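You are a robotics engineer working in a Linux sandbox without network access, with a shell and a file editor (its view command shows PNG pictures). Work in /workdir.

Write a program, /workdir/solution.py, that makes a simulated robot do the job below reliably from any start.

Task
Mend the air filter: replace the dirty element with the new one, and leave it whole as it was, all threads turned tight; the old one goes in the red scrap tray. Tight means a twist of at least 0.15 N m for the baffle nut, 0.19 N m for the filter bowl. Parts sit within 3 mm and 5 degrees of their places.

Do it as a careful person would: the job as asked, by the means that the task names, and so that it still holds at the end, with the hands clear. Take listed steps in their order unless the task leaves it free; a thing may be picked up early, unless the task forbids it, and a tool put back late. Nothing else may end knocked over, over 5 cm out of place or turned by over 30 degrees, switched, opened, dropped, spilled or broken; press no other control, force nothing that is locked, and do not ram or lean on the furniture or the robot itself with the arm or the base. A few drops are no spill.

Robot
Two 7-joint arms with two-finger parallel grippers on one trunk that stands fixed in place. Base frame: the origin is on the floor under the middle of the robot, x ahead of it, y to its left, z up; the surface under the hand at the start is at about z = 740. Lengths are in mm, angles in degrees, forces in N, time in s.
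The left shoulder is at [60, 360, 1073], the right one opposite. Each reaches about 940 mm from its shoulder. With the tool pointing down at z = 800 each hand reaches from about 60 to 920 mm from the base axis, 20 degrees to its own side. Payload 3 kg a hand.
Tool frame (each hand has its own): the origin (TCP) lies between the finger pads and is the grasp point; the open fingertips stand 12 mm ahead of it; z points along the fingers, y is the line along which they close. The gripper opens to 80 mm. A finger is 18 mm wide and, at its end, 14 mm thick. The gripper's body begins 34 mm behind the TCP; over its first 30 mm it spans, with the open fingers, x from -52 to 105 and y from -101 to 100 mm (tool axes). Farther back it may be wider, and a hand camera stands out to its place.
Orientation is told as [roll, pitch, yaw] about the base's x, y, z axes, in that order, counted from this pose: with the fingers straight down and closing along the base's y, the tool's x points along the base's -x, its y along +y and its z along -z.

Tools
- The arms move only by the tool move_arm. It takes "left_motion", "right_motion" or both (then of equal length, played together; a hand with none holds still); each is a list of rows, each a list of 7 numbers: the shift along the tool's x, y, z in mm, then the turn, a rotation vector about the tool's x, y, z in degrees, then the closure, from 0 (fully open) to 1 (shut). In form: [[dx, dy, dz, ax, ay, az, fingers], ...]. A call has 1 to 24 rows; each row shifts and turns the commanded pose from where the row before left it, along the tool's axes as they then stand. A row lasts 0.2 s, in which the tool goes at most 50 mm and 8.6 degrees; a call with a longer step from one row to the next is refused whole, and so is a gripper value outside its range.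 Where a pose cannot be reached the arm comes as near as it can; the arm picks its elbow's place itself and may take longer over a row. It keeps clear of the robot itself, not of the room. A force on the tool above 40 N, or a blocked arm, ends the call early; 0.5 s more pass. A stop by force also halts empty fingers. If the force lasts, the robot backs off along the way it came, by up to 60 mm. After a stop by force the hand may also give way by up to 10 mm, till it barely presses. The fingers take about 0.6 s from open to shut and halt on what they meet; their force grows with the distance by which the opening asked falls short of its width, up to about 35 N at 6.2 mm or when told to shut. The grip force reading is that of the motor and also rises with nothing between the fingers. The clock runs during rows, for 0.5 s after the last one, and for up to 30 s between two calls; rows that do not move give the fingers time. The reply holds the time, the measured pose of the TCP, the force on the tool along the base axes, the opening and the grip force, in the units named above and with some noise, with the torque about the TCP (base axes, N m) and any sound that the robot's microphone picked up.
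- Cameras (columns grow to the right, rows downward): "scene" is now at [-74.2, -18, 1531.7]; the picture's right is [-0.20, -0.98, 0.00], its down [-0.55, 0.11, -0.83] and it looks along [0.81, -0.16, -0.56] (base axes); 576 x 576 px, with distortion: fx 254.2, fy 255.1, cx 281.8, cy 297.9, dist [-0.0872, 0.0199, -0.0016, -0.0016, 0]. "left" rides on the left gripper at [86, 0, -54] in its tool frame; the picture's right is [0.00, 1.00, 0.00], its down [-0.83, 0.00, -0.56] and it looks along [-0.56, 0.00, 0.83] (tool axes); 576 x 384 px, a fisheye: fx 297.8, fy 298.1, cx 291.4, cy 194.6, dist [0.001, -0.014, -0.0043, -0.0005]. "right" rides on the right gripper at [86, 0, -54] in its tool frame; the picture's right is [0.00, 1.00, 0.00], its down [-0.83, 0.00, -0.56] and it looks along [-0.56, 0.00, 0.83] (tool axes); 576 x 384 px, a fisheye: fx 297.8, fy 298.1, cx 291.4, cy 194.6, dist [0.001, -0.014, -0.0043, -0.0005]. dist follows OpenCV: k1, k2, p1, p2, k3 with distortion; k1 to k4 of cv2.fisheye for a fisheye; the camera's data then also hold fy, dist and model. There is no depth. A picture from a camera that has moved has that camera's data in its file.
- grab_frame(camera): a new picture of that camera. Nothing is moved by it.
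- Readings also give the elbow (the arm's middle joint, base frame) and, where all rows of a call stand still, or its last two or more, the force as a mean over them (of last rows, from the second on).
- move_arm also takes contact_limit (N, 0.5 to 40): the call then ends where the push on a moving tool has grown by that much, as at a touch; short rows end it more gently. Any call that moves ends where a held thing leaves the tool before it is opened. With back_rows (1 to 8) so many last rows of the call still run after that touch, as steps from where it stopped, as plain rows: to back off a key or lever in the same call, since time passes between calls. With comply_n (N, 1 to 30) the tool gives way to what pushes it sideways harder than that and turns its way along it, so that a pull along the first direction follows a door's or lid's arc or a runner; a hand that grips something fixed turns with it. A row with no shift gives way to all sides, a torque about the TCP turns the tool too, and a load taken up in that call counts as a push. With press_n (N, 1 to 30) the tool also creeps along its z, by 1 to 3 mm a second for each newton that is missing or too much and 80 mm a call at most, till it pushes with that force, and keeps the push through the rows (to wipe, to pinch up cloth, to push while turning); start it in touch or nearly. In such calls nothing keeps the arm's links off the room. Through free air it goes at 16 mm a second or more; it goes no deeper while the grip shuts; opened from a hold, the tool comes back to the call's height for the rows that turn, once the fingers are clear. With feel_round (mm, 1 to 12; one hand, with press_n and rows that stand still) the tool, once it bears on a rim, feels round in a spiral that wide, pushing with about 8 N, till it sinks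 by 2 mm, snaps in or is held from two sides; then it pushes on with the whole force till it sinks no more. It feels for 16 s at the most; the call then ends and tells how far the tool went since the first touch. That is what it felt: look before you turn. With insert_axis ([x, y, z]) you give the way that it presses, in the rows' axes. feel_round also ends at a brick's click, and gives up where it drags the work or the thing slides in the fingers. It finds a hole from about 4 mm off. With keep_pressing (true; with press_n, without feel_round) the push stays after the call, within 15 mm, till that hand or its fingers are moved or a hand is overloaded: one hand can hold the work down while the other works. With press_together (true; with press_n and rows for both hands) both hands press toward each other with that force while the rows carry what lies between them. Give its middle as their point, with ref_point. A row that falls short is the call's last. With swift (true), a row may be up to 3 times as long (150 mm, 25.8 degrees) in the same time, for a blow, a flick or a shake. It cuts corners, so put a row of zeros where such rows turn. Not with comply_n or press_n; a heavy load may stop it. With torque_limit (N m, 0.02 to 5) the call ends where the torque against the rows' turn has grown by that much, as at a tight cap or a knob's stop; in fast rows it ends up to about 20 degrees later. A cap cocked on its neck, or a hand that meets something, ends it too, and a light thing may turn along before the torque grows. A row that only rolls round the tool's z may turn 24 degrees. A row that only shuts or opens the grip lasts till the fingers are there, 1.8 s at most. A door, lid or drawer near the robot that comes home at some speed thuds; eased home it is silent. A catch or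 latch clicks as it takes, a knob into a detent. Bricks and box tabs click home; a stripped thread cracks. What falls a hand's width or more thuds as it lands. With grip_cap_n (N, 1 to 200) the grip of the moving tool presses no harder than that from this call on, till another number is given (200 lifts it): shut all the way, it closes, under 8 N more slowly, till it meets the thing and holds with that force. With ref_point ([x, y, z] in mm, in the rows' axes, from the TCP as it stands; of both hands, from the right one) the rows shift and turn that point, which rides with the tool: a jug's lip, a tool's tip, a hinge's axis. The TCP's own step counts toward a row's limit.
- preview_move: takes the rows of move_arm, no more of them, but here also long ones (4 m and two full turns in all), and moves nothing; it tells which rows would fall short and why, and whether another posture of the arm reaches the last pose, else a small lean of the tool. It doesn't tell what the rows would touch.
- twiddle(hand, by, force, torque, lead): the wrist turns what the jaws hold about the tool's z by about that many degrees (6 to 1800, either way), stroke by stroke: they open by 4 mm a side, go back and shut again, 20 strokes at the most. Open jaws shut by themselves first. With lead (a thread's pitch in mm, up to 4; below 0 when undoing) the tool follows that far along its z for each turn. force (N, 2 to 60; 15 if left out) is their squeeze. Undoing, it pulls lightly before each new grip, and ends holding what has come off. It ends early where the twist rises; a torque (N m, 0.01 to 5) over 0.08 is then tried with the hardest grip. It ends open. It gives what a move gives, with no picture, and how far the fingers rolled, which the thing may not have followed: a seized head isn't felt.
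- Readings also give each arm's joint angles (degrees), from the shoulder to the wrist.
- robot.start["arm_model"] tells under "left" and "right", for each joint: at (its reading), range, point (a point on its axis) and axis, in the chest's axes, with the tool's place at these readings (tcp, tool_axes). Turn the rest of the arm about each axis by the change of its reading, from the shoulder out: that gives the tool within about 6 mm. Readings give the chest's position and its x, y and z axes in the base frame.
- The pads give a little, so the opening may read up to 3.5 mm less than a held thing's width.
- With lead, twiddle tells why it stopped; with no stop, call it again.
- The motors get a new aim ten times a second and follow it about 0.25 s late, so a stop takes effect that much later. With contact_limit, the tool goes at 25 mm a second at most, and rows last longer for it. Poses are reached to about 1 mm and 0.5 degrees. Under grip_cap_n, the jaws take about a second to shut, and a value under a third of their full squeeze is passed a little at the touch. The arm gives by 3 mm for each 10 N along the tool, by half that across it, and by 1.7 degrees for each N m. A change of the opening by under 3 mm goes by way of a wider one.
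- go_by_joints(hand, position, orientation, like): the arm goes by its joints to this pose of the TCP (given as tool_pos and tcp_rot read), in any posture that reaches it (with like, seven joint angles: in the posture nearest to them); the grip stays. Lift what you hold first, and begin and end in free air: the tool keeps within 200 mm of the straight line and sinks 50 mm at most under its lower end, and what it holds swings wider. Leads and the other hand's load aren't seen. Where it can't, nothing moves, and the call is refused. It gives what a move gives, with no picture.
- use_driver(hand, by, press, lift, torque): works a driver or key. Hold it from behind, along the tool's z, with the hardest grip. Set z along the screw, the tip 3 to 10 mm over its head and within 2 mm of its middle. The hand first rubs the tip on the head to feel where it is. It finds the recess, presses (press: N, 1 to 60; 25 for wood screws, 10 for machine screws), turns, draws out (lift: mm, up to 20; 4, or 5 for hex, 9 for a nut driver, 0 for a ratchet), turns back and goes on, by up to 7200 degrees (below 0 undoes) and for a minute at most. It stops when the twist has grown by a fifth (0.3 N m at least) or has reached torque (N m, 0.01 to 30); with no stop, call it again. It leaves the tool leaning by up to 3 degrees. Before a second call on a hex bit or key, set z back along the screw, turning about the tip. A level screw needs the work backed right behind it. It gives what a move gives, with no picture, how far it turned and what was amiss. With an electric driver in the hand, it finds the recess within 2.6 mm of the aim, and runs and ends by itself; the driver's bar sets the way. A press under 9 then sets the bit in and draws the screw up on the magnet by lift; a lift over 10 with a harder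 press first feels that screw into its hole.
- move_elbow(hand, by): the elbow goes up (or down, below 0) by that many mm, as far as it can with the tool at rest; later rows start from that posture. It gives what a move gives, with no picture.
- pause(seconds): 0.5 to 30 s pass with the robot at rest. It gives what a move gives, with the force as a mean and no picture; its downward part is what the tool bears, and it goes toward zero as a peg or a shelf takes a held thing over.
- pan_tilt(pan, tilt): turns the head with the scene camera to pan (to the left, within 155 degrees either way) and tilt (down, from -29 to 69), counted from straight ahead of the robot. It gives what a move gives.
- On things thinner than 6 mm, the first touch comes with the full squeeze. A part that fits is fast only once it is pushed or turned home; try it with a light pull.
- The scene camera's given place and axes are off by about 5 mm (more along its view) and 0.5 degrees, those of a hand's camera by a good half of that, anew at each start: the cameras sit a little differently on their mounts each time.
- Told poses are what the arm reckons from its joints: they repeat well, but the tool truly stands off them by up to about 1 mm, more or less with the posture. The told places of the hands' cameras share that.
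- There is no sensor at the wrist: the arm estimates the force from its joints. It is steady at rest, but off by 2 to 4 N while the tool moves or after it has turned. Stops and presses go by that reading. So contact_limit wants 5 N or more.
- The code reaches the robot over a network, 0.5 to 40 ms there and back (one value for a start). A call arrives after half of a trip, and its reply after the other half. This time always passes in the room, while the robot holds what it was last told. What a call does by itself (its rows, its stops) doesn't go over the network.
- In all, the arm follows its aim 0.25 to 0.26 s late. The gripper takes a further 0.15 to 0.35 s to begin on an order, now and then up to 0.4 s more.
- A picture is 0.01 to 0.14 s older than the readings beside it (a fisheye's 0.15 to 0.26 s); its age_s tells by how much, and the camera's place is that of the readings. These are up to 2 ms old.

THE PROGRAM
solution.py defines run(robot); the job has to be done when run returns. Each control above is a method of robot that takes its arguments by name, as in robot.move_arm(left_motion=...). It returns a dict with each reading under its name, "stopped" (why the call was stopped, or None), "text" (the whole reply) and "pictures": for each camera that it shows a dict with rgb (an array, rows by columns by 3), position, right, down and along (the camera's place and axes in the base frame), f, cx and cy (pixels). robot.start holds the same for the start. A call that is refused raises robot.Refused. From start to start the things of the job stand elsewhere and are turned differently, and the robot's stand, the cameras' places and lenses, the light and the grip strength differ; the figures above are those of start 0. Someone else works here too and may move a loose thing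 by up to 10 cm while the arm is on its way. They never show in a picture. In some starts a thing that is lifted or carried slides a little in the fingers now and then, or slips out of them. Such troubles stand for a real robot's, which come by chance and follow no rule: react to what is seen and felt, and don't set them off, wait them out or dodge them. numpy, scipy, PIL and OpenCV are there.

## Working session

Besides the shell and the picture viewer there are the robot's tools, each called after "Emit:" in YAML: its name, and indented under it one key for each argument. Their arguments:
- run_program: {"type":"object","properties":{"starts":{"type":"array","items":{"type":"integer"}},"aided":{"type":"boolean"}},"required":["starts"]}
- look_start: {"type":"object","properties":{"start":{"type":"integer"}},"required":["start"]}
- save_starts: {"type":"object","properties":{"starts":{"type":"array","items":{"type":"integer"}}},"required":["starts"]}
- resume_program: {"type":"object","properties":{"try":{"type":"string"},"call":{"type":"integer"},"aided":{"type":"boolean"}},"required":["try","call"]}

Start 0 reads:
clock: 0.0
left_tool_pos: [565.3, 140.4, 1099.7]
left_tcp_rot: [0.0, 0.0, 0.0]
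left_wrist_force: [0.0, 0.0, 0.0]
left_wrist_torque: [0.0, 0.0, 0.0]
left_grip_width: 80.0
left_finger_force: 0.2
left_joint angles: [18.7, -0.6, 4.8, 115.0, 0.0, 65.6, 23.5]
left_elbow: [131.9, 328.0, 1390.1]
right_tool_pos: [522.9, -262.1, 1044.4]
right_tcp_rot: [0.0, -0.1, 0.1]
right_wrist_force: [0.0, 0.0, 0.0]
right_wrist_torque: [0.0, 0.0, 0.0]
right_grip_width: 80.0
right_finger_force: 0.0
right_joint angles: [6.7, -11.0, 5.1, 135.1, 1.1, 55.7, 10.9]
right_elbow: [80.0, -349.8, 1398.9]
chest position: [-0.1, 0.0, 1072.9]
chest axes: [[1.0, 0.0, 0.0], [0.0, 1.0, 0.0], [0.0, 0.0, 1.0]]
head pan, tilt: [-11.3, 33.9]
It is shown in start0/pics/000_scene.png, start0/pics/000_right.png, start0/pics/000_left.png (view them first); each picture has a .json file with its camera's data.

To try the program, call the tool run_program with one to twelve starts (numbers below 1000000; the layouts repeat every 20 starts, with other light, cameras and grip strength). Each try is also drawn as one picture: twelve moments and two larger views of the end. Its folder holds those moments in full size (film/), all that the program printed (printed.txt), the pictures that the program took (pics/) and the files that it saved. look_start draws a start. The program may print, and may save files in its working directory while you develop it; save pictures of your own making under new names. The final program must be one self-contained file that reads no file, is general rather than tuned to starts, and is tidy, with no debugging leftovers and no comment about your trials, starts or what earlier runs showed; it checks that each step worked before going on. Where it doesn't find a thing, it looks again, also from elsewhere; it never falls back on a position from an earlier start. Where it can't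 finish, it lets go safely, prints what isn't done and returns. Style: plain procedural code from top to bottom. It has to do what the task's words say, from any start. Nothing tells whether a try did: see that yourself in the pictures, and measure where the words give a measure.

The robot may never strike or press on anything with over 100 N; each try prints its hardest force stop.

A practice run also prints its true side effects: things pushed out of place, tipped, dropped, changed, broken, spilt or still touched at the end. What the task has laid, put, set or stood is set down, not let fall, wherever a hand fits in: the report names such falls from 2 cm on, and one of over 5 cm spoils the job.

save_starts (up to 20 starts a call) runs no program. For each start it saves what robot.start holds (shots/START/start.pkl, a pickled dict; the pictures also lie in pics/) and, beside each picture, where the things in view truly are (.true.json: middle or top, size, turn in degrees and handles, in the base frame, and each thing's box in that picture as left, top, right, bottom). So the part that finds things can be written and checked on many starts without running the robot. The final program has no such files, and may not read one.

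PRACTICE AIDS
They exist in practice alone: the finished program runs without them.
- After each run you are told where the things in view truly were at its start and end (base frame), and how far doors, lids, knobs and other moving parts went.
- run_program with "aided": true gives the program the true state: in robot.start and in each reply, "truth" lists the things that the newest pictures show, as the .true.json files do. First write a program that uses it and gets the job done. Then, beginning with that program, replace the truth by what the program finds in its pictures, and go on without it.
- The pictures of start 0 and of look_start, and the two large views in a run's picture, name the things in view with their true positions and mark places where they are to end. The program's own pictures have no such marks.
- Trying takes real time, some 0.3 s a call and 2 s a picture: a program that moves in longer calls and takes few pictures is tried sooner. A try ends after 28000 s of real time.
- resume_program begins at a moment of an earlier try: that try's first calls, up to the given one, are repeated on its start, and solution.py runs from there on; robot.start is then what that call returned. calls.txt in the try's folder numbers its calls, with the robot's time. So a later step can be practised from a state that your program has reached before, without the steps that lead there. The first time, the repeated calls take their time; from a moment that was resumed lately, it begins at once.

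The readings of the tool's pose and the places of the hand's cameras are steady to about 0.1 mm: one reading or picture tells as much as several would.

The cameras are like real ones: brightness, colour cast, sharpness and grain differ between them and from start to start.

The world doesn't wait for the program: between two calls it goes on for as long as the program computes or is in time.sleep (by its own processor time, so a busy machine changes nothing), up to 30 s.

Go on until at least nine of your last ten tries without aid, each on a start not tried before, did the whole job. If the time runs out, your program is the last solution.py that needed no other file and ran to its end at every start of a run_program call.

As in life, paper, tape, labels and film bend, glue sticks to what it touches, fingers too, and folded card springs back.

```bash
cd /workdir; ls -laR . | head -50; cat start0/pics/*.json; nproc; free -g
```

```text
.:
total 16
drwxr-xr-x  4 agent agent 4096 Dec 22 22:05 .
drwxr-xr-x 22 root  root  4096 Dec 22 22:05 ..
drwxr-xr-x  2 agent agent 4096 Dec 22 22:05 pics
drwxr-xr-x  3 agent agent 4096 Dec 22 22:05 start0

./pics:
total 8
drwxr-xr-x 2 agent agent 4096 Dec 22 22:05 .
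drwxr-xr-x 4 agent agent 4096 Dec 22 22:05 ..

./start0:
total 12
drwxr-xr-x 3 agent agent 4096 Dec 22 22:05 .
drwxr-xr-x 4 agent agent 4096 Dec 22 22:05 ..
drwxr-xr-x 2 agent agent 4096 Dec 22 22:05 pics

./start0/pics:
total 1008
drwxr-xr-x 2 agent agent   4096 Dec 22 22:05 .
drwxr-xr-x 3 agent agent   4096 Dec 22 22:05 ..
-rw-r--r-- 1 agent agent    270 Jan  1  1970 000_left.json
-rw-r--r-- 1 agent agent 309543 Jan  1  1970 000_left.png
-rw-r--r-- 1 agent agent    267 Jan  1  1970 000_right.json
-rw-r--r-- 1 agent agent 258617 Jan  1  1970 000_right.png
-rw-r--r-- 1 agent agent    277 Jan  1  1970 000_scene.json
-rw-r--r-- 1 agent agent 435445 Jan  1  1970 000_scene.png
{"position": [478.9, 140.9, 1153.8], "right": [-0.0017, 1.0, -0.0002], "down": [0.8266, 0.0014, 0.5629], "along": [0.5629, 0.0007, -0.8266], "f": 297.8, "cx": 291.4, "cy": 194.6, "fy": 298.1, "dist": [0.001, -0.014, -0.0043, -0.0005], "model": "fisheye", "age_s": 0.206}{"position": [435.9, -263.2, 1098.8], "right": [-0.0038, 1.0, 0.0], "down": [0.8261, 0.0031, 0.5635], "along": [0.5635, 0.0022, -0.8261], "f": 297.8, "cx": 291.4, "cy": 194.6, "fy": 298.1, "dist": [0.001, -0.014, -0.0043, -0.0005], "model": "fisheye", "age_s": 0.202}{"position": [-74.2, -18.0, 1531.7], "right": [-0.1964, -0.9805, 0.0], "down": [-0.5463, 0.1094, -0.8304], "along": [0.8143, -0.1631, -0.5571], "f": 254.2, "cx": 281.8, "cy": 297.9, "fy": 255.1, "dist": [-0.0872, 0.0199, -0.0016, -0.0016, 0], "model": "radial", "age_s": 0.041}2
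               total        used        free      shared  buff/cache   available
Mem:               3           0           3           0           0           3
Swap:              0           0           0
```

View /workdir/start0/pics/000_scene.png

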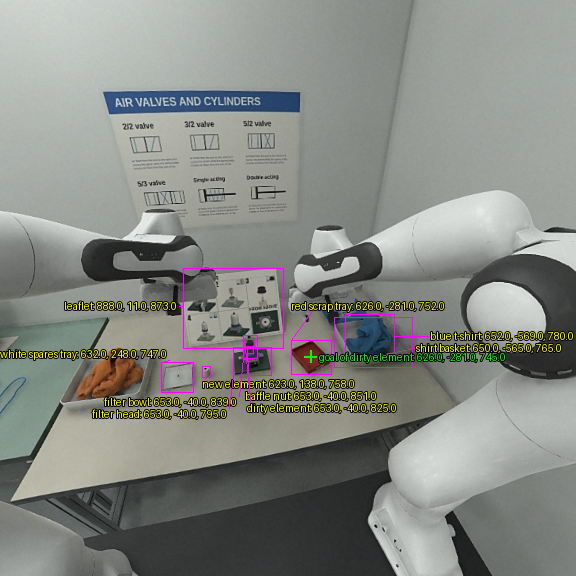

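View /workdir/start0/pics/000_right.png

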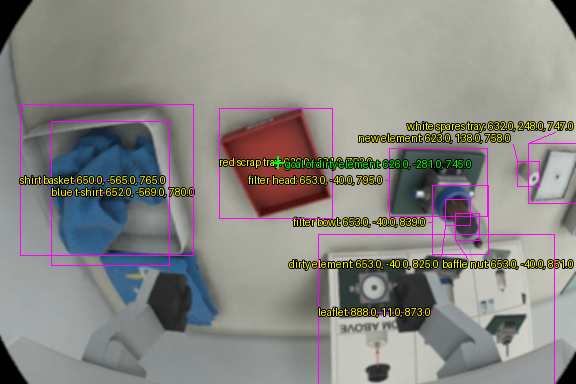

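View /workdir/start0/pics/000_left.png

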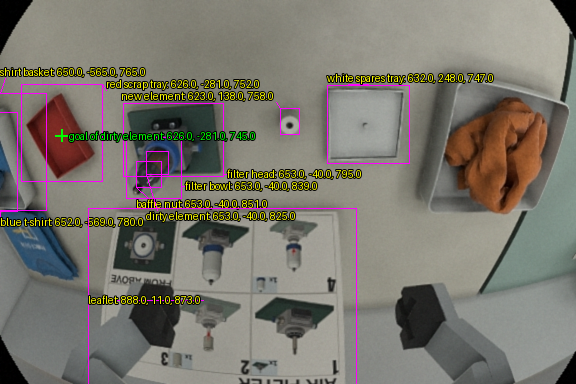

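Emit:
save_starts:
  starts: [0,1,2,3,4,5,6,7,8,9,10,11,12,13,14,15,16,17,18,19]

```text
shots/0: start.pkl, pics/000_scene.true.json, pics/000_right.true.json, pics/000_left.true.json
shots/1: start.pkl, pics/000_scene.true.json, pics/000_right.true.json, pics/000_left.true.json
shots/2: start.pkl, pics/000_scene.true.json, pics/000_right.true.json, pics/000_left.true.json
shots/3: start.pkl, pics/000_scene.true.json, pics/000_right.true.json, pics/000_left.true.json
shots/4: start.pkl, pics/000_scene.true.json, pics/000_right.true.json, pics/000_left.true.json
shots/5: start.pkl, pics/000_scene.true.json, pics/000_right.true.json, pics/000_left.true.json
shots/6: start.pkl, pics/000_scene.true.json, pics/000_right.true.json, pics/000_left.true.json
shots/7: start.pkl, pics/000_scene.true.json, pics/000_right.true.json, pics/000_left.true.json
shots/8: start.pkl, pics/000_scene.true.json, pics/000_right.true.json, pics/000_left.true.json
shots/9: start.pkl, pics/000_scene.true.json, pics/000_right.true.json, pics/000_left.true.json
shots/10: start.pkl, pics/000_scene.true.json, pics/000_right.true.json, pics/000_left.true.json
shots/11: start.pkl, pics/000_scene.true.json, pics/000_right.true.json, pics/000_left.true.json
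shots/12: start.pkl, pics/000_scene.true.json, pics/000_right.true.json, pics/000_left.true.json
shots/13: start.pkl, pics/000_scene.true.json, pics/000_right.true.json, pics/000_left.true.json
shots/14: start.pkl, pics/000_scene.true.json, pics/000_right.true.json, pics/000_left.true.json
shots/15: start.pkl, pics/000_scene.true.json, pics/000_right.true.json, pics/000_left.true.json
shots/16: start.pkl, pics/000_scene.true.json, pics/000_right.true.json, pics/000_left.true.json
shots/17: start.pkl, pics/000_scene.true.json, pics/000_right.true.json, pics/000_left.true.json
shots/18: start.pkl, pics/000_scene.true.json, pics/000_right.true.json, pics/000_left.true.json
shots/19: start.pkl, pics/000_scene.true.json, pics/000_right.true.json, pics/000_left.true.json
```

```bash
cd /workdir; ls -R shots/0; cat shots/0/pics/000_scene.true.json; echo; python3 -c "
import pickle
s=pickle.load(open('shots/0/start.pkl','rb'))
for k,v in s.items():
    if k=='pictures':
        for c,p in v.items(): print(c,{a:(b if a!='rgb' else b.shape) for a,b in p.items()})
    else: print(k,repr(v))
"; python3 -c "import cv2,scipy,numpy;print(cv2.__version__,scipy.__version__,numpy.__version__)"; pip list 2>/dev/null
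```

```text
shots/0:
pics
start.pkl

shots/0/pics:
000_left.json
000_left.png
000_left.true.json
000_right.json
000_right.png
000_right.true.json
000_scene.json
000_scene.png
000_scene.true.json
{"time_s": 0.0, "things": [{"name": "new element", "centre": [623.0, 138.0, 758.0], "size": [26.0, 26.0, 36.0], "yaw": -90.0, "tilt": 0, "foot_top_z": [740.0, 776.0], "box": [202, 366, 210, 377]}, {"name": "baffle nut", "centre": [653.0, -40.0, 851.0], "size": [32.0, 32.0, 16.0], "yaw": -90.0, "tilt": 0, "foot_top_z": [843.0, 859.0], "box": [245, 339, 254, 347]}, {"name": "filter bowl", "centre": [653.0, -40.0, 839.0], "size": [52.0, 52.0, 93.0], "yaw": -90.0, "tilt": 0, "foot_top_z": [792.0, 885.0], "box": [243, 335, 257, 358]}, {"name": "dirty element", "centre": [653.0, -40.0, 825.0], "size": [26.0, 26.0, 36.0], "yaw": -90.0, "tilt": 0, "foot_top_z": [807.0, 843.0], "box": [247, 346, 253, 353]}, {"name": "red scrap tray", "top": [626.0, -281.0, 745.0], "size": [102.0, 122.0], "yaw": -70.0}, {"name": "red scrap tray", "centre": [626.0, -281.0, 752.0], "size": [110.0, 130.0, 25.0], "yaw": -70.0, "tilt": 0, "foot_top_z": [740.0, 765.0], "box": [291, 340, 331, 374]}, {"name": "white spares tray", "centre": [632.0, 248.0, 747.0], "size": [110.0, 110.0, 14.0], "yaw": -87.0, "tilt": 0, "foot_top_z": [740.0, 754.0], "box": [161, 362, 193, 392]}, {"name": "filter head", "centre": [653.0, -40.0, 795.0], "size": [140.0, 110.0, 111.0], "yaw": -90.0, "tilt": 0, "foot_top_z": [740.0, 851.0], "box": [233, 347, 271, 375]}, {"name": "blue t-shirt", "centre": [652.0, -569.0, 780.0], "corners": [[576.0, -473.0, 746.0], [655.0, -683.0, 752.0], [741.0, -622.0, 749.0], [663.0, -450.0, 752.0]], "top_z": 858.0, "own_corners": [[696.0, -628.0, 745.0], [648.0, -592.0, 745.0], [659.0, -470.0, 745.0], [735.0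, -608.0, 745.0]], "lies_open": 0.17, "neck": [645.0, -544.0, 801.0], "box": [345, 314, 394, 359]}, {"name": "leaflet", "centre": [888.0, 11.0, 873.0], "size": [420.0, 193.0, 265.0], "yaw": -89.0, "tilt": 0, "foot_top_z": [740.0, 1005.0], "box": [183, 268, 283, 348]}, {"name": "shirt basket", "centre": [650.0, -565.0, 765.0], "size": [270.0, 225.0, 50.0], "yaw": -90.0, "tilt": 0, "foot_top_z": [740.0, 790.0], "box": [334, 317, 412, 367]}]}
stopped None
text 'clock: 0.0\nleft_tool_pos: [565.3, 140.4, 1099.7]\nleft_tcp_rot: [0.0, 0.0, 0.0]\nleft_wrist_force: [0.0, 0.0, 0.0]\nleft_wrist_torque: [0.0, 0.0, 0.0]\nleft_grip_width: 80.0\nleft_finger_force: 0.2\nleft_joint angles: [18.7, -0.6, 4.8, 115.0, 0.0, 65.6, 23.5]\nleft_elbow: [131.9, 328.0, 1390.1]\nright_tool_pos: [522.9, -262.1, 1044.4]\nright_tcp_rot: [0.0, -0.1, 0.1]\nright_wrist_force: [0.0, 0.0, 0.0]\nright_wrist_torque: [0.0, 0.0, 0.0]\nright_grip_width: 80.0\nright_finger_force: 0.0\nright_joint angles: [6.7, -11.0, 5.1, 135.1, 1.1, 55.7, 10.9]\nright_elbow: [80.0, -349.8, 1398.9]\nchest position: [-0.1, 0.0, 1072.9]\nchest axes: [[1.0, 0.0, 0.0], [0.0, 1.0, 0.0], [0.0, 0.0, 1.0]]\nhead pan, tilt: [-11.3, 33.9]'
clock 0.0
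left_tool_pos [565.3, 140.4, 1099.7]
left_tcp_rot [0.0, 0.0, 0.0]
left_wrist_force [0.0, 0.0, 0.0]
left_wrist_torque [0.0, 0.0, 0.0]
left_grip_width 80.0
left_finger_force 0.2
left_joint angles [18.7, -0.6, 4.8, 115.0, 0.0, 65.6, 23.5]
left_elbow [131.9, 328.0, 1390.1]
right_tool_pos [522.9, -262.1, 1044.4]
right_tcp_rot [0.0, -0.1, 0.1]
right_wrist_force [0.0, 0.0, 0.0]
right_wrist_torque [0.0, 0.0, 0.0]
right_grip_width 80.0
right_finger_force 0.0
right_joint angles [6.7, -11.0, 5.1, 135.1, 1.1, 55.7, 10.9]
right_elbow [80.0, -349.8, 1398.9]
chest position [-0.1, 0.0, 1072.9]
chest axes [[1.0, 0.0, 0.0], [0.0, 1.0, 0.0], [0.0, 0.0, 1.0]]
head pan, tilt [-11.3, 33.9]
scene {'position': array([ -74.2,  -18. , 1531.7]), 'right': array([-0.1964, -0.9805,  0.    ]), 'down': array([-0.5463,  0.1094, -0.8304]), 'along': array([ 0.8143, -0.1631, -0.5571]), 'f': 254.2, 'cx': 281.8, 'cy': 297.9, 'fy': 255.1, 'dist': array([-0.0872,  0.0199, -0.0016, -0.0016,  0.    ]), 'model': 'radial', 'age_s': 0.041, 'rgb': (576, 576, 3)}
right {'position': array([ 435.9, -263.2, 1098.8]), 'right': array([-0.0038,  1.    ,  0.    ]), 'down': array([0.8261, 0.0031, 0.5635]), 'along': array([ 0.5635,  0.0022, -0.8261]), 'f': 297.8, 'cx': 291.4, 'cy': 194.6, 'fy': 298.1, 'dist': array([ 0.001 , -0.014 , -0.0043, -0.0005]), 'model': 'fisheye', 'age_s': 0.202, 'rgb': (384, 576, 3)}
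left {'position': array([ 478.9,  140.9, 1153.8]), 'right': array([-1.7e-03,  1.0e+00, -2.0e-04]), 'down': array([0.8266, 0.0014, 0.5629]), 'along': array([ 5.629e-01,  7.000e-04, -8.266e-01]), 'f': 297.8, 'cx': 291.4, 'cy': 194.6, 'fy': 298.1, 'dist': array([ 0.001 , -0.014 , -0.0043, -0.0005]), 'model': 'fisheye', 'age_s': 0.206, 'rgb': (384, 576, 3)}
arm_model {'left': {'at': [18.7, -0.62, 4.76, 114.97, 0.04, 65.62, 23.47], 'range': [[-164.0, 164.0], [-99.0, 99.0], [-164.0, 164.0], [6.0, 174.0], [-164.0, 164.0], [-33.0, 179.0], [-209.0, 119.0]], 'point': [[60.0, 360.0, 0.0], [60.0, 360.0, 0.0], [56.7, 361.1, 316.0], [132.4, 328.3, 316.9], [484.6, 175.5, 233.7], [484.6, 175.5, 233.7], [565.3, 140.5, 126.7]], 'axis': [[0.0, 0.0, -1.0], [0.3207, 0.9472, 0.0], [0.0103, -0.0035, -0.9999], [0.3982, 0.9173, 0.0009], [-0.8358, 0.3624, 0.4124], [0.3979, 0.9174, 0.0003], [-0.0005, -0.0001, 1.0]], 'slides': [False, False, False, False, False, False, False], 'tcp': [565.4, 140.5, 26.7], 'tool_axes': [[-1.0, -0.0005, -0.0005], [-0.0005, 1.0, 0.0001], [0.0005, 0.0001, -1.0]]}, 'right': {'at': [6.7, -10.97, 5.08, 135.13, 1.14, 55.74, 10.9], 'range': [[-164.0, 164.0], [-99.0, 99.0], [-164.0, 164.0], [6.0, 174.0], [-164.0, 164.0], [-33.0, 179.0], [-209.0, 119.0]], 'point': [[60.0, -360.0, 0.0], [60.0, -360.0, 0.0], [0.3, -367.0, 310.2], [79.5, -350.4, 325.9], [436.5, -279.1, 178.3], [436.5, -279.1, 178.3], [523.0, -262.2, 71.4]], 'axis': [[0.0, 0.0, 1.0], [-0.1167, 0.9932, 0.0], [-0.189, -0.0222, 0.9817], [-0.2025, 0.9791, -0.0168], [0.8119, 0.1583, -0.562], [-0.1916, 0.9815, -0.0004], [0.0012, -0.0001, -1.0]], 'slides': [False, False, False, False, False, False, False], 'tcp': [523.1, -262.2, -28.6], 'tool_axes': [[-1.0, -0.0026, -0.0012], [-0.0026, 1.0, -0.0001], [0.0012, -0.0001, -1.0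]]}}
4.12.0 1.16.1 2.3.5
```

```bash
cd /workdir; python3 -c "
import json,pickle
for i in range(20):
    t=json.load(open(f'shots/{i}/pics/000_scene.true.json'))
    s=pickle.load(open(f'shots/{i}/start.pkl','rb'))
    print(i,s['left_tool_pos'],s['right_tool_pos'],s.get('head pan, tilt'),s.get('chest position'))
    T=t if isinstance(t,list) else t.get('things',t)
    for x in T: print('   ',{k:v for k,v in x.items() if k!='box'})
" | head -150
```

```text
0 [565.3, 140.4, 1099.7] [522.9, -262.1, 1044.4] [-11.3, 33.9] [-0.1, 0.0, 1072.9]
    {'name': 'new element', 'centre': [623.0, 138.0, 758.0], 'size': [26.0, 26.0, 36.0], 'yaw': -90.0, 'tilt': 0, 'foot_top_z': [740.0, 776.0]}
    {'name': 'baffle nut', 'centre': [653.0, -40.0, 851.0], 'size': [32.0, 32.0, 16.0], 'yaw': -90.0, 'tilt': 0, 'foot_top_z': [843.0, 859.0]}
    {'name': 'filter bowl', 'centre': [653.0, -40.0, 839.0], 'size': [52.0, 52.0, 93.0], 'yaw': -90.0, 'tilt': 0, 'foot_top_z': [792.0, 885.0]}
    {'name': 'dirty element', 'centre': [653.0, -40.0, 825.0], 'size': [26.0, 26.0, 36.0], 'yaw': -90.0, 'tilt': 0, 'foot_top_z': [807.0, 843.0]}
    {'name': 'red scrap tray', 'top': [626.0, -281.0, 745.0], 'size': [102.0, 122.0], 'yaw': -70.0}
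    {'name': 'red scrap tray', 'centre': [626.0, -281.0, 752.0], 'size': [110.0, 130.0, 25.0], 'yaw': -70.0, 'tilt': 0, 'foot_top_z': [740.0, 765.0]}
    {'name': 'white spares tray', 'centre': [632.0, 248.0, 747.0], 'size': [110.0, 110.0, 14.0], 'yaw': -87.0, 'tilt': 0, 'foot_top_z': [740.0, 754.0]}
    {'name': 'filter head', 'centre': [653.0, -40.0, 795.0], 'size': [140.0, 110.0, 111.0], 'yaw': -90.0, 'tilt': 0, 'foot_top_z': [740.0, 851.0]}
    {'name': 'blue t-shirt', 'centre': [652.0, -569.0, 780.0], 'corners': [[576.0, -473.0, 746.0], [655.0, -683.0, 752.0], [741.0, -622.0, 749.0], [663.0, -450.0, 752.0]], 'top_z': 858.0, 'own_corners': [[696.0, -628.0, 745.0], [648.0, -592.0, 745.0], [659.0, -470.0, 745.0], [735.0, -608.0, 745.0]], 'lies_open': 0.17, 'neck': [645.0, -544.0, 801.0]}
    {'name': 'leaflet', 'centre': [888.0, 11.0, 873.0], 'size': [420.0, 193.0, 265.0], 'yaw': -89.0, 'tilt': 0, 'foot_top_z': [740.0, 1005.0]}
    {'name': 'shirt basket', 'centre': [650.0, -565.0, 765.0], 'size': [270.0, 225.0, 50.0], 'yaw': -90.0, 'tilt': 0, 'foot_top_z': [740.0, 790.0]}
1 [550.6, 357.4, 1095.3] [675.6, -132.7, 1035.6] [5.3, 35.3] [0.1, -0.2, 1072.9]
    {'name': 'new element', 'centre': [600.0, 409.0, 758.0], 'size': [26.0, 26.0, 36.0], 'yaw': -154.0, 'tilt': 0, 'foot_top_z': [740.0, 776.0]}
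    {'name': 'baffle nut', 'centre': [653.0, 60.0, 851.0], 'size': [32.0, 32.0, 16.0], 'yaw': -90.0, 'tilt': 0, 'foot_top_z': [843.0, 859.0]}
    {'name': 'filter bowl', 'centre': [653.0, 60.0, 839.0], 'size': [52.0, 52.0, 93.0], 'yaw': -90.0, 'tilt': 0, 'foot_top_z': [792.0, 885.0]}
    {'name': 'dirty element', 'centre': [653.0, 60.0, 825.0], 'size': [26.0, 26.0, 36.0], 'yaw': -90.0, 'tilt': 0, 'foot_top_z': [807.0, 843.0]}
    {'name': 'red scrap tray', 'top': [665.0, -178.0, 745.0], 'size': [102.0, 122.0], 'yaw': -123.0}
    {'name': 'red scrap tray', 'centre': [665.0, -178.0, 752.0], 'size': [110.0, 130.0, 25.0], 'yaw': -123.0, 'tilt': 0, 'foot_top_z': [740.0, 765.0]}
    {'name': 'filter head', 'centre': [653.0, 60.0, 795.0], 'size': [140.0, 110.0, 111.0], 'yaw': -90.0, 'tilt': 0, 'foot_top_z': [740.0, 851.0]}
    {'name': 'leaflet', 'centre': [887.0, 37.0, 873.0], 'size': [420.0, 193.0, 265.0], 'yaw': -84.0, 'tilt': 0, 'foot_top_z': [740.0, 1005.0]}
    {'name': 'white spares tray', 'centre': [638.0, 262.0, 747.0], 'size': [110.0, 110.0, 14.0], 'yaw': -64.0, 'tilt': 0, 'foot_top_z': [740.0, 754.0]}
    {'name': 'orange t-shirt', 'centre': [652.0, 591.0, 780.0], 'corners': [[576.0, 687.0, 746.0], [655.0, 477.0, 752.0], [741.0, 538.0, 749.0], [663.0, 710.0, 752.0]], 'top_z': 858.0, 'own_corners': [[696.0, 532.0, 745.0], [648.0, 568.0, 745.0], [659.0, 690.0, 745.0], [735.0, 552.0, 745.0]], 'lies_open': 0.17, 'neck': [645.0, 616.0, 801.0]}
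    {'name': 'blue t-shirt', 'centre': [652.0, -469.0, 780.0], 'corners': [[576.0, -373.0, 746.0], [655.0, -583.0, 752.0], [741.0, -522.0, 749.0], [663.0, -350.0, 752.0]], 'top_z': 858.0, 'own_corners': [[696.0, -528.0, 745.0], [648.0, -492.0, 745.0], [659.0, -370.0, 745.0], [735.0, -508.0, 745.0]], 'lies_open': 0.17, 'neck': [645.0, -444.0, 801.0]}
    {'name': 'shirt basket', 'centre': [650.0, 595.0, 765.0], 'size': [270.0, 225.0, 50.0], 'yaw': -90.0, 'tilt': 0, 'foot_top_z': [740.0, 790.0]}
    {'name': 'shirt basket', 'centre': [650.0, -465.0, 765.0], 'size': [270.0, 225.0, 50.0], 'yaw': -90.0, 'tilt': 0, 'foot_top_z': [740.0, 790.0]}
2 [585.8, 295.6, 1086.4] [642.7, -199.3, 1046.1] [-4.6, 35.0] [0.1, 0.3, 1073.0]
    {'name': 'new element', 'centre': [646.0, 321.0, 758.0], 'size': [26.0, 26.0, 36.0], 'yaw': 92.0, 'tilt': 0, 'foot_top_z': [740.0, 776.0]}
    {'name': 'baffle nut', 'centre': [603.0, 10.0, 851.0], 'size': [32.0, 32.0, 16.0], 'yaw': -90.0, 'tilt': 0, 'foot_top_z': [843.0, 859.0]}
    {'name': 'filter bowl', 'centre': [603.0, 10.0, 839.0], 'size': [52.0, 52.0, 93.0], 'yaw': -90.0, 'tilt': 0, 'foot_top_z': [792.0, 885.0]}
    {'name': 'dirty element', 'centre': [603.0, 10.0, 825.0], 'size': [26.0, 26.0, 36.0], 'yaw': -90.0, 'tilt': 0, 'foot_top_z': [807.0, 843.0]}
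    {'name': 'red scrap tray', 'top': [594.0, -219.0, 745.0], 'size': [102.0, 122.0], 'yaw': -93.0}
    {'name': 'red scrap tray', 'centre': [594.0, -219.0, 752.0], 'size': [110.0, 130.0, 25.0], 'yaw': -93.0, 'tilt': 0, 'foot_top_z': [740.0, 765.0]}
    {'name': 'white spares tray', 'centre': [586.0, 284.0, 747.0], 'size': [110.0, 110.0, 14.0], 'yaw': -67.0, 'tilt': 0, 'foot_top_z': [740.0, 754.0]}
    {'name': 'filter head', 'centre': [603.0, 10.0, 795.0], 'size': [140.0, 110.0, 111.0], 'yaw': -90.0, 'tilt': 0, 'foot_top_z': [740.0, 851.0]}
    {'name': 'leaflet', 'centre': [843.0, 50.0, 873.0], 'size': [420.0, 193.0, 265.0], 'yaw': -78.0, 'tilt': 0, 'foot_top_z': [740.0, 1005.0]}
    {'name': 'orange t-shirt', 'centre': [602.0, 541.0, 780.0], 'corners': [[526.0, 637.0, 746.0], [605.0, 427.0, 752.0], [691.0, 488.0, 749.0], [613.0, 660.0, 752.0]], 'top_z': 858.0, 'own_corners': [[646.0, 482.0, 745.0], [598.0, 518.0, 745.0], [609.0, 640.0, 745.0], [685.0, 502.0, 745.0]], 'lies_open': 0.17, 'neck': [595.0, 566.0, 801.0]}
    {'name': 'shirt basket', 'centre': [600.0, 545.0, 765.0], 'size': [270.0, 225.0, 50.0], 'yaw': -90.0, 'tilt': 0, 'foot_top_z': [740.0, 790.0]}
    {'name': 'blue t-shirt', 'centre': [602.0, -519.0, 780.0], 'corners': [[526.0, -423.0, 746.0], [605.0, -633.0, 752.0], [691.0, -572.0, 749.0], [613.0, -400.0, 752.0]], 'top_z': 858.0, 'own_corners': [[646.0, -578.0, 745.0], [598.0, -542.0, 745.0], [609.0, -420.0, 745.0], [685.0, -558.0, 745.0]], 'lies_open': 0.17, 'neck': [595.0, -494.0, 801.0]}
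    {'name': 'shirt basket', 'centre': [600.0, -515.0, 765.0], 'size': [270.0, 225.0, 50.0], 'yaw': -90.0, 'tilt': 0, 'foot_top_z': [740.0, 790.0]}
    {'name': 'folded blue t-shirt', 'centre': [853.0, -483.0, 771.0], 'size': [215.0, 244.0, 21.0], 'yaw': -89.0, 'tilt': 0, 'foot_top_z': [761.0, 781.0]}
3 [495.2, 343.6, 1048.1] [637.0, -210.7, 1012.0] [9.0, 51.5] [0.0, -0.0, 1073.0]
    {'name': 'new element', 'centre': [422.0, 283.0, 758.0], 'size': [26.0, 26.0, 36.0], 'yaw': -123.0, 'tilt': 0, 'foot_top_z': [740.0, 776.0]}
    {'name': 'baffle nut', 'centre': [603.0, 110.0, 851.0], 'size': [32.0, 32.0, 16.0], 'yaw': -90.0, 'tilt': 0, 'foot_top_z': [843.0, 859.0]}
    {'name': 'filter bowl', 'centre': [603.0, 110.0, 839.0], 'size': [52.0, 52.0, 93.0], 'yaw': -90.0, 'tilt': 0, 'foot_top_z': [792.0, 885.0]}
    {'name': 'dirty element', 'centre': [603.0, 110.0, 825.0], 'size': [26.0, 26.0, 36.0], 'yaw': -90.0, 'tilt': 0, 'foot_top_z': [807.0, 843.0]}
    {'name': 'red scrap tray', 'top': [568.0, -187.0, 745.0], 'size': [102.0, 122.0], 'yaw': -78.0}
    {'name': 'red scrap tray', 'centre': [568.0, -187.0, 752.0], 'size': [110.0, 130.0, 25.0], 'yaw': -78.0, 'tilt': 0, 'foot_top_z': [740.0, 765.0]}
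    {'name': 'blue t-shirt', 'centre': [602.0, -419.0, 780.0], 'corners': [[526.0, -323.0, 746.0], [606.0, -532.0, 752.0], [692.0, -472.0, 749.0], [613.0, -299.0, 752.0]], 'top_z': 858.0, 'own_corners': [[647.0, -478.0, 745.0], [598.0, -442.0, 745.0], [609.0, -320.0, 745.0], [685.0, -457.0, 745.0]], 'lies_open': 0.17, 'neck': [595.0, -394.0, 801.0]}
    {'name': 'white spares tray', 'centre': [611.0, 359.0, 747.0], 'size': [110.0, 110.0, 14.0], 'yaw': -97.0, 'tilt': 0, 'foot_top_z': [740.0, 754.0]}
    {'name': 'shirt basket', 'centre': [600.0, -415.0, 765.0], 'size': [270.0, 225.0, 50.0], 'yaw': -90.0, 'tilt': 0, 'foot_top_z': [740.0, 790.0]}
    {'name': 'folded blue t-shirt', 'centre': [853.0, -382.0, 771.0], 'size': [215.0, 244.0, 21.0], 'yaw': -89.0, 'tilt': 0, 'foot_top_z': [761.0, 781.0]}
    {'name': 'folded blue t-shirt', 'centre': [861.0, -378.0, 750.0], 'size': [215.0, 244.0, 21.0], 'yaw': -91.0, 'tilt': 0, 'foot_top_z': [738.0, 762.0]}
    {'name': 'filter head', 'centre': [603.0, 110.0, 795.0], 'size': [140.0, 110.0, 111.0], 'yaw': -90.0, 'tilt': 0, 'foot_top_z': [740.0, 851.0]}
    {'name': 'leaflet', 'centre': [807.0, 102.0, 873.0], 'size': [420.0, 193.0, 265.0], 'yaw': -95.0, 'tilt': 0, 'foot_top_z': [740.0, 1005.0]}
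    {'name': 'orange t-shirt', 'centre': [601.0, 641.0, 780.0], 'corners': [[526.0, 737.0, 746.0], [605.0, 528.0, 752.0], [691.0, 588.0, 749.0], [613.0, 761.0, 752.0]], 'top_z': 858.0, 'own_corners': [[646.0, 582.0, 745.0], [598.0, 618.0, 745.0], [608.0, 740.0, 745.0], [685.0, 603.0, 745.0]], 'lies_open': 0.17, 'neck': [595.0, 666.0, 801.0]}
    {'name': 'shirt basket', 'centre': [600.0, 645.0, 765.0], 'size': [270.0, 225.0, 50.0], 'yaw': -90.0, 'tilt': 0, 'foot_top_z': [740.0, 790.0]}
4 [547.0, 181.5, 1041.7] [582.0, -371.0, 1089.3] [-6.6, 42.8] [0.1, -0.1, 1073.1]
    {'name': 'new element', 'centre': [437.0, 86.0, 758.0], 'size': [26.0, 26.0, 36.0], 'yaw': 17.0, 'tilt': 0, 'foot_top_z': [740.0, 776.0]}
    {'name': 'baffle nut', 'centre': [603.0, -40.0, 851.0], 'size': [32.0, 32.0, 16.0], 'yaw': -90.0, 'tilt': 0, 'foot_top_z': [843.0, 859.0]}
    {'name': 'filter bowl', 'centre': [603.0, -40.0, 839.0], 'size': [52.0, 52.0, 93.0], 'yaw': -90.0, 'tilt': 0, 'foot_top_z': [792.0, 885.0]}
    {'name': 'dirty element', 'centre': [603.0, -40.0, 825.0], 'size': [26.0, 26.0, 36.0], 'yaw': -90.0, 'tilt': 0, 'foot_top_z': [807.0, 843.0]}
    {'name': 'red scrap tray', 'top': [606.0, -305.0, 745.0], 'size': [102.0, 122.0], 'yaw': -80.0}
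    {'name': 'white spares tray', 'centre': [612.0, 242.0, 747.0], 'size': [110.0, 110.0, 14.0], 'yaw': -101.0, 'tilt': 0, 'foot_top_z': [740.0, 754.0]}
    {'name': 'red scrap tray', 'centre': [606.0, -305.0, 752.0], 'size': [110.0, 130.0, 25.0], 'yaw': -80.0, 'tilt': 0, 'foot_top_z': [740.0, 765.0]}
    {'name': 'filter head', 'centre': [603.0, -40.0, 795.0], 'size': [140.0, 110.0, 111.0], 'yaw': -90.0, 'tilt': 0, 'foot_top_z': [740.0, 851.0]}
    {'name': 'blue t-shirt', 'centre': [602.0, -569.0, 780.0], 'corners': [[526.0, -473.0, 746.0], [606.0, -682.0, 752.0], [692.0, -622.0, 749.0], [613.0, -449.0, 752.0]], 'top_z': 858.0, 'own_corners': [[647.0, -628.0, 745.0], [598.0, -592.0, 745.0], [609.0, -470.0, 745.0], [685.0, -607.0, 745.0]], 'lies_open': 0.17, 'neck': [595.0, -544.0, 801.0]}
    {'name': 'leaflet', 'centre': [813.0, 12.0, 873.0], 'size': [420.0, 193.0, 265.0], 'yaw': -87.0, 'tilt': 0, 'foot_top_z': [740.0, 1005.0]}
    {'name': 'shirt basket', 'centre': [600.0, -565.0, 765.0], 'size': [270.0, 225.0, 50.0], 'yaw': -90.0, 'tilt': 0, 'foot_top_z': [740.0, 790.0]}
    {'name': 'orange t-shirt', 'centre': [602.0, 491.0, 780.0], 'corners': [[526.0, 587.0, 746.0], [605.0, 378.0, 752.0], [691.0, 438.0, 749.0], [613.0, 611.0, 752.0]], 'top_z': 858.0, 'own_corners': [[646.0, 432.0, 745.0], [598.0, 468.0, 745.0], [608.0, 590.0, 745.0], [685.0, 453.0, 745.0]], 'lies_open': 0.17, 'neck': [595.0, 516.0, 801.0]}
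    {'name': 'shirt basket', 'centre': [600.0, 495.0, 765.0], 'size': [270.0, 225.0, 50.0], 'yaw': -90.0, 'tilt': 0, 'foot_top_z': [740.0, 790.0]}
5 [537.7, 209.6, 1119.9] [573.4, -201.7, 1032.1] [-6.2, 49.0] [-0.1, -0.1, 1073.0]
    {'name': 'new element', 'centre': [671.0, 180.0, 758.0], 'size': [26.0, 26.0, 36.0], 'yaw': -59.0, 'tilt': 0, 'foot_top_z': [740.0, 776.0]}
    {'name': 'baffle nut', 'centre': [653.0, 60.0, 851.0], 'size': [32.0, 32.0, 16.0], 'yaw': -90.0, 'tilt': 0, 'foot_top_z': [843.0, 859.0]}
    {'name': 'filter bowl', 'centre': [653.0, 60.0, 839.0], 'size': [52.0, 52.0, 93.0], 'yaw': -90.0, 'tilt': 0, 'foot_top_z': [792.0, 885.0]}
    {'name': 'dirty element', 'centre': [653.0, 60.0, 825.0], 'size': [26.0, 26.0, 36.0], 'yaw': -90.0, 'tilt': 0, 'foot_top_z': [807.0, 843.0]}
    {'name': 'red scrap tray', 'top': [608.0, -148.0, 745.0], 'size': [102.0, 122.0], 'yaw': -82.0}
    {'name': 'red scrap tray', 'centre': [608.0, -148.0, 752.0], 'size': [110.0, 130.0, 25.0], 'yaw': -82.0, 'tilt': 0, 'foot_top_z': [740.0, 765.0]}
    {'name': 'blue t-shirt', 'centre': [652.0, -469.0, 780.0], 'corners': [[576.0, -373.0, 746.0], [656.0, -582.0, 752.0], [742.0, -522.0, 749.0], [663.0, -349.0, 752.0]], 'top_z': 858.0, 'own_corners': [[697.0, -528.0, 745.0], [648.0, -492.0, 745.0], [659.0, -370.0, 745.0], [735.0, -507.0, 745.0]], 'lies_open': 0.17, 'neck': [645.0, -444.0, 801.0]}
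    {'name': 'filter head', 'centre': [653.0, 60.0, 795.0], 'size': [140.0, 110.0, 111.0], 'yaw': -90.0, 'tilt': 0, 'foot_top_z': [740.0, 851.0]}
    {'name': 'shirt basket', 'centre': [650.0, -465.0, 765.0], 'size': [270.0, 225.0, 50.0], 'yaw': -90.0, 'tilt': 0, 'foot_top_z': [740.0, 790.0]}
    {'name': 'white spares tray', 'centre': [666.0, 335.0, 747.0], 'size': [110.0, 110.0, 14.0], 'yaw': -86.0, 'tilt': 0, 'foot_top_z': [740.0, 754.0]}
6 [554.4, 264.9, 1064.8] [502.8, -165.0, 1050.6] [10.2, 39.0] [0.0, -0.1, 1073.0]
    {'name': 'new element', 'centre': [517.0, 157.0, 758.0], 'size': [26.0, 26.0, 36.0], 'yaw': 9.0, 'tilt': 0, 'foot_top_z': [740.0, 776.0]}
    {'name': 'baffle nut', 'centre': [603.0, 60.0, 851.0], 'size': [32.0, 32.0, 16.0], 'yaw': -90.0, 'tilt': 0, 'foot_top_z': [843.0, 859.0]}
    {'name': 'filter bowl', 'centre': [603.0, 60.0, 839.0], 'size': [52.0, 52.0, 93.0], 'yaw': -90.0, 'tilt': 0, 'foot_top_z': [792.0, 885.0]}
    {'name': 'dirty element', 'centre': [603.0, 60.0, 825.0], 'size': [26.0, 26.0, 36.0], 'yaw': -90.0, 'tilt': 0, 'foot_top_z': [807.0, 843.0]}
    {'name': 'red scrap tray', 'top': [570.0, -193.0, 745.0], 'size': [102.0, 122.0], 'yaw': -89.0}
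    {'name': 'red scrap tray', 'centre': [570.0, -193.0, 752.0], 'size': [110.0, 130.0, 25.0], 'yaw': -89.0, 'tilt': 0, 'foot_top_z': [740.0, 765.0]}
    {'name': 'white spares tray', 'centre': [622.0, 321.0, 747.0], 'size': [110.0, 110.0, 14.0], 'yaw': -90.0, 'tilt': 0, 'foot_top_z': [740.0, 754.0]}
    {'name': 'filter head', 'centre': [603.0, 60.0, 795.0], 'size': [140.0, 110.0, 111.0], 'yaw': -90.0, 'tilt': 0, 'foot_top_z': [740.0, 851.0]}
    {'name': 'leaflet', 'centre': [818.0, 118.0, 873.0], 'size': [420.0, 193.0, 265.0], 'yaw': -93.0, 'tilt': 0, 'foot_top_z': [740.0, 1005.0]}
    {'name': 'blue t-shirt', 'centre': [602.0, -469.0, 780.0], 'corners': [[526.0, -373.0, 746.0], [605.0, -583.0, 752.0], [691.0, -522.0, 749.0], [613.0, -350.0, 752.0]], 'top_z': 858.0, 'own_corners': [[646.0, -528.0, 745.0], [598.0, -492.0, 745.0], [609.0, -370.0, 745.0], [685.0, -508.0, 745.0]], 'lies_open': 0.17, 'neck': [595.0, -444.0, 801.0]}
    {'name': 'orange t-shirt', 'centre': [602.0, 591.0, 780.0], 'corners': [[526.0, 687.0, 746.0], [605.0, 477.0, 752.0], [691.0, 538.0, 749.0], [613.0, 710.0, 752.0]], 'top_z': 858.0, 'own_corners': [[646.0, 532.0, 745.0], [598.0, 568.0, 745.0], [609.0, 690.0, 745.0], [685.0, 552.0, 745.0]], 'lies_open': 0.17, 'neck': [595.0, 616.0, 801.0]}
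    {'name': 'shirt basket', 'centre': [600.0, -465.0, 765.0], 'size': [270.0, 225.0, 50.0], 'yaw': -90.0, 'tilt': 0, 'foot_top_z': [740.0, 790.0]}
7 [587.1, 364.1, 1036.6] [588.2, -197.0, 1088.5] [-1.1, 51.1] [0.1, -0.0, 1072.9]
    {'name': 'new element', 'centre': [406.0, 256.0, 758.0], 'size': [26.0, 26.0, 36.0], 'yaw': -128.0, 'tilt': 0, 'foot_top_z': [740.0, 776.0]}
    {'name': 'baffle nut', 'centre': [603.0, 60.0, 851.0], 'size': [32.0, 32.0, 16.0], 'yaw': -90.0, 'tilt': 0, 'foot_top_z': [843.0, 859.0]}
    {'name': 'filter bowl', 'centre': [603.0, 60.0, 839.0], 'size': [52.0, 52.0, 93.0], 'yaw': -90.0, 'tilt': 0, 'foot_top_z': [792.0, 885.0]}
    {'name': 'dirty element', 'centre': [603.0, 60.0, 825.0], 'size': [26.0, 26.0, 36.0], 'yaw': -90.0, 'tilt': 0, 'foot_top_z': [807.0, 843.0]}
    {'name': 'red scrap tray', 'top': [605.0, -195.0, 745.0], 'size': [102.0, 122.0], 'yaw': -105.0}
    {'name': 'white spares tray', 'centre': [621.0, 267.0, 747.0], 'size': [110.0, 110.0, 14.0], 'yaw': -88.0, 'tilt': 0, 'foot_top_z': [740.0, 754.0]}
    {'name': 'orange t-shirt', 'centre': [601.0, 591.0, 780.0], 'corners': [[526.0, 687.0, 746.0], [605.0, 478.0, 752.0], [691.0, 538.0, 749.0], [613.0, 711.0, 752.0]], 'top_z': 858.0, 'own_corners': [[646.0, 532.0, 745.0], [598.0, 568.0, 745.0], [608.0, 690.0, 745.0], [685.0, 553.0, 745.0]], 'lies_open': 0.17, 'neck': [595.0, 616.0, 801.0]}
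    {'name': 'red scrap tray', 'centre': [605.0, -195.0, 752.0], 'size': [110.0, 130.0, 25.0], 'yaw': -105.0, 'tilt': 0, 'foot_top_z': [740.0, 765.0]}
    {'name': 'shirt basket', 'centre': [600.0, 595.0, 765.0], 'size': [270.0, 225.0, 50.0], 'yaw': -90.0, 'tilt': 0, 'foot_top_z': [740.0, 790.0]}
    {'name': 'filter head', 'centre': [603.0, 60.0, 795.0], 'size': [140.0, 110.0, 111.0], 'yaw': -90.0, 'tilt': 0, 'foot_top_z': [740.0, 851.0]}
    {'name': 'blue t-shirt', 'centre': [602.0, -469.0, 780.0], 'corners': [[526.0, -373.0, 746.0], [606.0, -582.0, 752.0], [692.0, -522.0, 749.0], [613.0, -349.0, 752.0]], 'top_z': 858.0, 'own_corners': [[647.0, -528.0, 745.0], [598.0, -492.0, 745.0], [609.0, -370.0, 745.0], [685.0, -507.0, 745.0]], 'lies_open': 0.17, 'neck': [595.0, -444.0, 801.0]}
    {'name': 'leaflet', 'centre': [811.0, 73.0, 873.0], 'size': [420.0, 193.0, 265.0], 'yaw': -87.0, 'tilt': 0, 'foot_top_z': [740.0, 1005.0]}
    {'name': 'shirt basket', 'centre': [600.0, -465.0, 765.0], 'size': [270.0, 225.0, 50.0], 'yaw': -90.0, 'tilt': 0, 'foot_top_z': [740.0, 790.0]}
8 [475.0, 197.8, 1101.6] [507.3, -181.9, 1087.2] [-10.0, 32.7] [-0.0, -0.1, 1072.9]
    {'name': 'new element', 'centre': [699.0, 128.0, 758.0], 'size': [26.0, 26.0, 36.0], 'yaw': 136.0, 'tilt': 0, 'foot_top_z': [740.0, 776.0]}
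    {'name': 'baffle nut', 'centre': [703.0, 10.0, 851.0], 'size': [32.0, 32.0, 16.0], 'yaw': -90.0, 'tilt': 0, 'foot_top_z': [843.0, 859.0]}
    {'name': 'filter bowl', 'centre': [703.0, 10.0, 839.0], 'size': [52.0, 52.0, 93.0], 'yaw': -90.0, 'tilt': 0, 'foot_top_z': [792.0, 885.0]}
    {'name': 'dirty element', 'centre': [703.0, 10.0, 825.0], 'size': [26.0, 26.0, 36.0], 'yaw': -90.0, 'tilt': 0, 'foot_top_z': [807.0, 843.0]}
    {'name': 'red scrap tray', 'top': [722.0, -262.0, 745.0], 'size': [102.0, 122.0], 'yaw': -72.0}
    {'name': 'red scrap tray', 'centre': [722.0, -262.0, 752.0], 'size': [110.0, 130.0, 25.0], 'yaw': -72.0, 'tilt': 0, 'foot_top_z': [740.0, 765.0]}
    {'name': 'white spares tray', 'centre': [678.0, 273.0, 747.0], 'size': [110.0, 110.0, 14.0], 'yaw': -79.0, 'tilt': 0, 'foot_top_z': [740.0, 754.0]}
    {'name': 'filter head', 'centre': [703.0, 10.0, 795.0], 'size': [140.0, 110.0, 111.0], 'yaw': -90.0, 'tilt': 0, 'foot_top_z': [740.0, 851.0]}
9 [644.1, 196.1, 1080.7] [492.9, -339.6, 1072.2] [-1.4, 40.0] [-0.0, -0.0, 1072.8]
    {'name': 'new element', 'centre': [726.0, 193.0, 758.0], 'size': [26.0, 26.0, 36.0], 'yaw': 107.0, 'tilt': 0, 'foot_top_z': [740.0, 776.0]}
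    {'name': 'baffle nut', 'centre': [603.0, -90.0, 851.0], 'size': [32.0, 32.0, 16.0], 'yaw': -90.0, 'tilt': 0, 'foot_top_z': [843.0, 859.0]}
    {'name': 'filter bowl', 'centre': [603.0, -90.0, 839.0], 'size': [52.0, 52.0, 93.0], 'yaw': -90.0, 'tilt': 0, 'foot_top_z': [792.0, 885.0]}
    {'name': 'dirty element', 'centre': [603.0, -90.0, 825.0], 'size': [26.0, 26.0, 36.0], 'yaw': -90.0, 'tilt': 0, 'foot_top_z': [807.0, 843.0]}
    {'name': 'red scrap tray', 'top': [599.0, -332.0, 745.0], 'size': [102.0, 122.0], 'yaw': -76.0}
    {'name': 'white spares tray', 'centre': [593.0, 169.0, 747.0], 'size': [110.0, 110.0, 14.0], 'yaw': -96.0, 'tilt': 0, 'foot_top_z': [740.0, 754.0]}
    {'name': 'red scrap tray', 'centre': [599.0, -332.0, 752.0], 'size': [110.0, 130.0, 25.0], 'yaw': -76.0, 'tilt': 0, 'foot_top_z': [740.0, 765.0]}
    {'name': 'orange t-shirt', 'centre': [602.0, 441.0, 780.0], 'corners': [[526.0, 537.0, 746.0], [605.0, 327.0, 752.0], [691.0, 388.0, 749.0], [613.0, 560.0, 752.0]], 'top_z': 858.0, 'own_corners': [[646.0, 382.0, 745.0], [598.0, 418.0, 745.0], [609.0, 540.0, 745.0], [685.0, 402.0, 745.0]], 'lies_open': 0.17, 'neck': [595.0, 466.0, 801.0]}
    {'name': 'leaflet', 'centre': [807.0, -60.0, 873.0], 'size': [420.0, 193.0, 265.0], 'yaw': -94.0, 'tilt': 0, 'foot_top_z': [740.0, 1005.0]}
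    {'name': 'filter head', 'centre': [603.0, -90.0, 795.0], 'size': [140.0, 110.0, 111.0], 'yaw': -90.0, 'tilt': 0, 'foot_top_z': [740.0, 851.0]}
    {'name': 'shirt basket', 'centre': [600.0, 445.0, 765.0], 'size': [270.0, 225.0, 50.0], 'yaw': -90.0, 'tilt': 0, 'foot_top_z': [740.0, 790.0]}
    {'name': 'blue t-shirt', 'centre': [602.0, -619.0, 780.0], 'corners': [[526.0, -523.0, 746.0], [605.0, -733.0, 752.0], [691.0, -672.0, 749.0], [613.0, -500.0, 752.0]], 'top_z': 858.0, 'own_corners': [[646.0, -678.0, 745.0], [598.0, -642.0, 745.0], [609.0, -520.0, 745.0], [685.0, -658.0, 745.0]], 'lies_open': 0.17, 'neck': [595.0, -594.0, 801.0]}
    {'name': 'shirt basket', 'centre': [600.0, -615.0, 765.0], 'size': [270.0, 225.0, 50.0], 'yaw': -90.0, 'tilt': 0, 'foot_top_z': [740.0, 790.0]}
10 [498.4, 187.1, 1025.6] [527.0, -303.1, 1015.9] [2.3, 57.4] [-0.2, 0.0, 1073.0]
    {'name': 'new element', 'centre': [448.0, 116.0, 758.0], 'size': [26.0, 26.0, 36.0], 'yaw': -115.0, 'tilt': 0, 'foot_top_z': [740.0, 776.0]}
    {'name': 'baffle nut', 'centre': [603.0, -40.0, 851.0], 'size': [32.0, 32.0, 16.0], 'yaw': -90.0, 'tilt': 0, 'foot_top_z': [843.0, 859.0]}
    {'name': 'filter bowl', 'centre': [603.0, -40.0, 839.0], 'size': [52.0, 52.0, 93.0], 'yaw': -90.0, 'tilt': 0, 'foot_top_z': [792.0, 885.0]}
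    {'name': 'dirty element', 'centre': [603.0, -40.0, 825.0], 'size': [26.0, 26.0, 36.0], 'yaw': -90.0, 'tilt': 0, 'foot_top_z': [807.0, 843.0]}
    {'name': 'red scrap tray', 'top': [579.0, -244.0, 745.0], 'size': [102.0, 122.0], 'yaw': -81.0}
    {'name': 'red scrap tray', 'centre': [579.0, -244.0, 752.0], 'size': [110.0, 130.0, 25.0], 'yaw': -81.0, 'tilt': 0, 'foot_top_z': [740.0, 765.0]}
    {'name': 'white spares tray', 'centre': [631.0, 220.0, 747.0], 'size': [110.0, 110.0, 14.0], 'yaw': -86.0, 'tilt': 0, 'foot_top_z': [740.0, 754.0]}
    {'name': 'filter head', 'centre': [603.0, -40.0, 795.0], 'size': [140.0, 110.0, 111.0], 'yaw': -90.0, 'tilt': 0, 'foot_top_z': [740.0, 851.0]}
    {'name': 'blue t-shirt', 'centre': [602.0, -569.0, 780.0], 'corners': [[526.0, -473.0, 746.0], [606.0, -682.0, 752.0], [692.0, -622.0, 749.0], [613.0, -449.0, 752.0]], 'top_z': 858.0, 'own_corners': [[647.0, -628.0, 745.0], [598.0, -592.0, 745.0], [609.0, -470.0, 745.0], [685.0, -607.0, 745.0]], 'lies_open': 0.17, 'neck': [595.0, -544.0, 801.0]}
    {'name': 'shirt basket', 'centre': [600.0, -565.0, 765.0], 'size': [270.0, 225.0, 50.0], 'yaw': -90.0, 'tilt': 0, 'foot_top_z': [740.0, 790.0]}
    {'name': 'orange t-shirt', 'centre': [602.0, 491.0, 780.0], 'corners': [[526.0, 587.0, 746.0], [605.0, 378.0, 752.0], [691.0, 438.0, 749.0], [613.0, 611.0, 752.0]], 'top_z': 858.0, 'own_corners': [[646.0, 432.0, 745.0], [598.0, 468.0, 745.0], [608.0, 590.0, 745.0], [685.0, 453.0, 745.0]], 'lies_open': 0.17, 'neck': [595.0, 516.0, 801.0]}
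    {'name': 'leaflet', 'centre': [841.0, -98.0, 873.0], 'size': [420.0, 193.0, 265.0], 'yaw': -85.0, 'tilt': 0, 'foot_top_z': [740.0, 1005.0]}
    {'name': 'shirt basket', 'centre': [600.0, 495.0, 765.0], 'size': [270.0, 225.0, 50.0], 'yaw': -90.0, 'tilt': 0, 'foot_top_z': [740.0, 790.0]}
11 [549.0, 220.1, 1073.0] [618.8, -180.5, 1021.8] [-4.2, 42.2] [0.1, 0.1, 1073.0]
    {'name': 'new element', 'centre': [687.0, 171.0, 758.0], 'size': [26.0, 26.0, 36.0], 'yaw': 129.0, 'tilt': 0, 'foot_top_z': [740.0, 776.0]}
    {'name': 'baffle nut', 'centre': [753.0, 60.0, 851.0], 'size': [32.0, 32.0, 16.0], 'yaw': -90.0, 'tilt': 0, 'foot_top_z': [843.0, 859.0]}
    {'name': 'filter bowl', 'centre': [753.0, 60.0, 839.0], 'size': [52.0, 52.0, 93.0], 'yaw': -90.0, 'tilt': 0, 'foot_top_z': [792.0, 885.0]}Traceback (most recent call last):
  File "<string>", line 8, in <module>
    for x in T: print('   ',{k:v for k,v in x.items() if k!='box'})
                ~~~~~^^^^^^^^^^^^^^^^^^^^^^^^^^^^^^^^^^^^^^^^^^^^^^
BrokenPipeError: [Errno 32] Broken pipe
```

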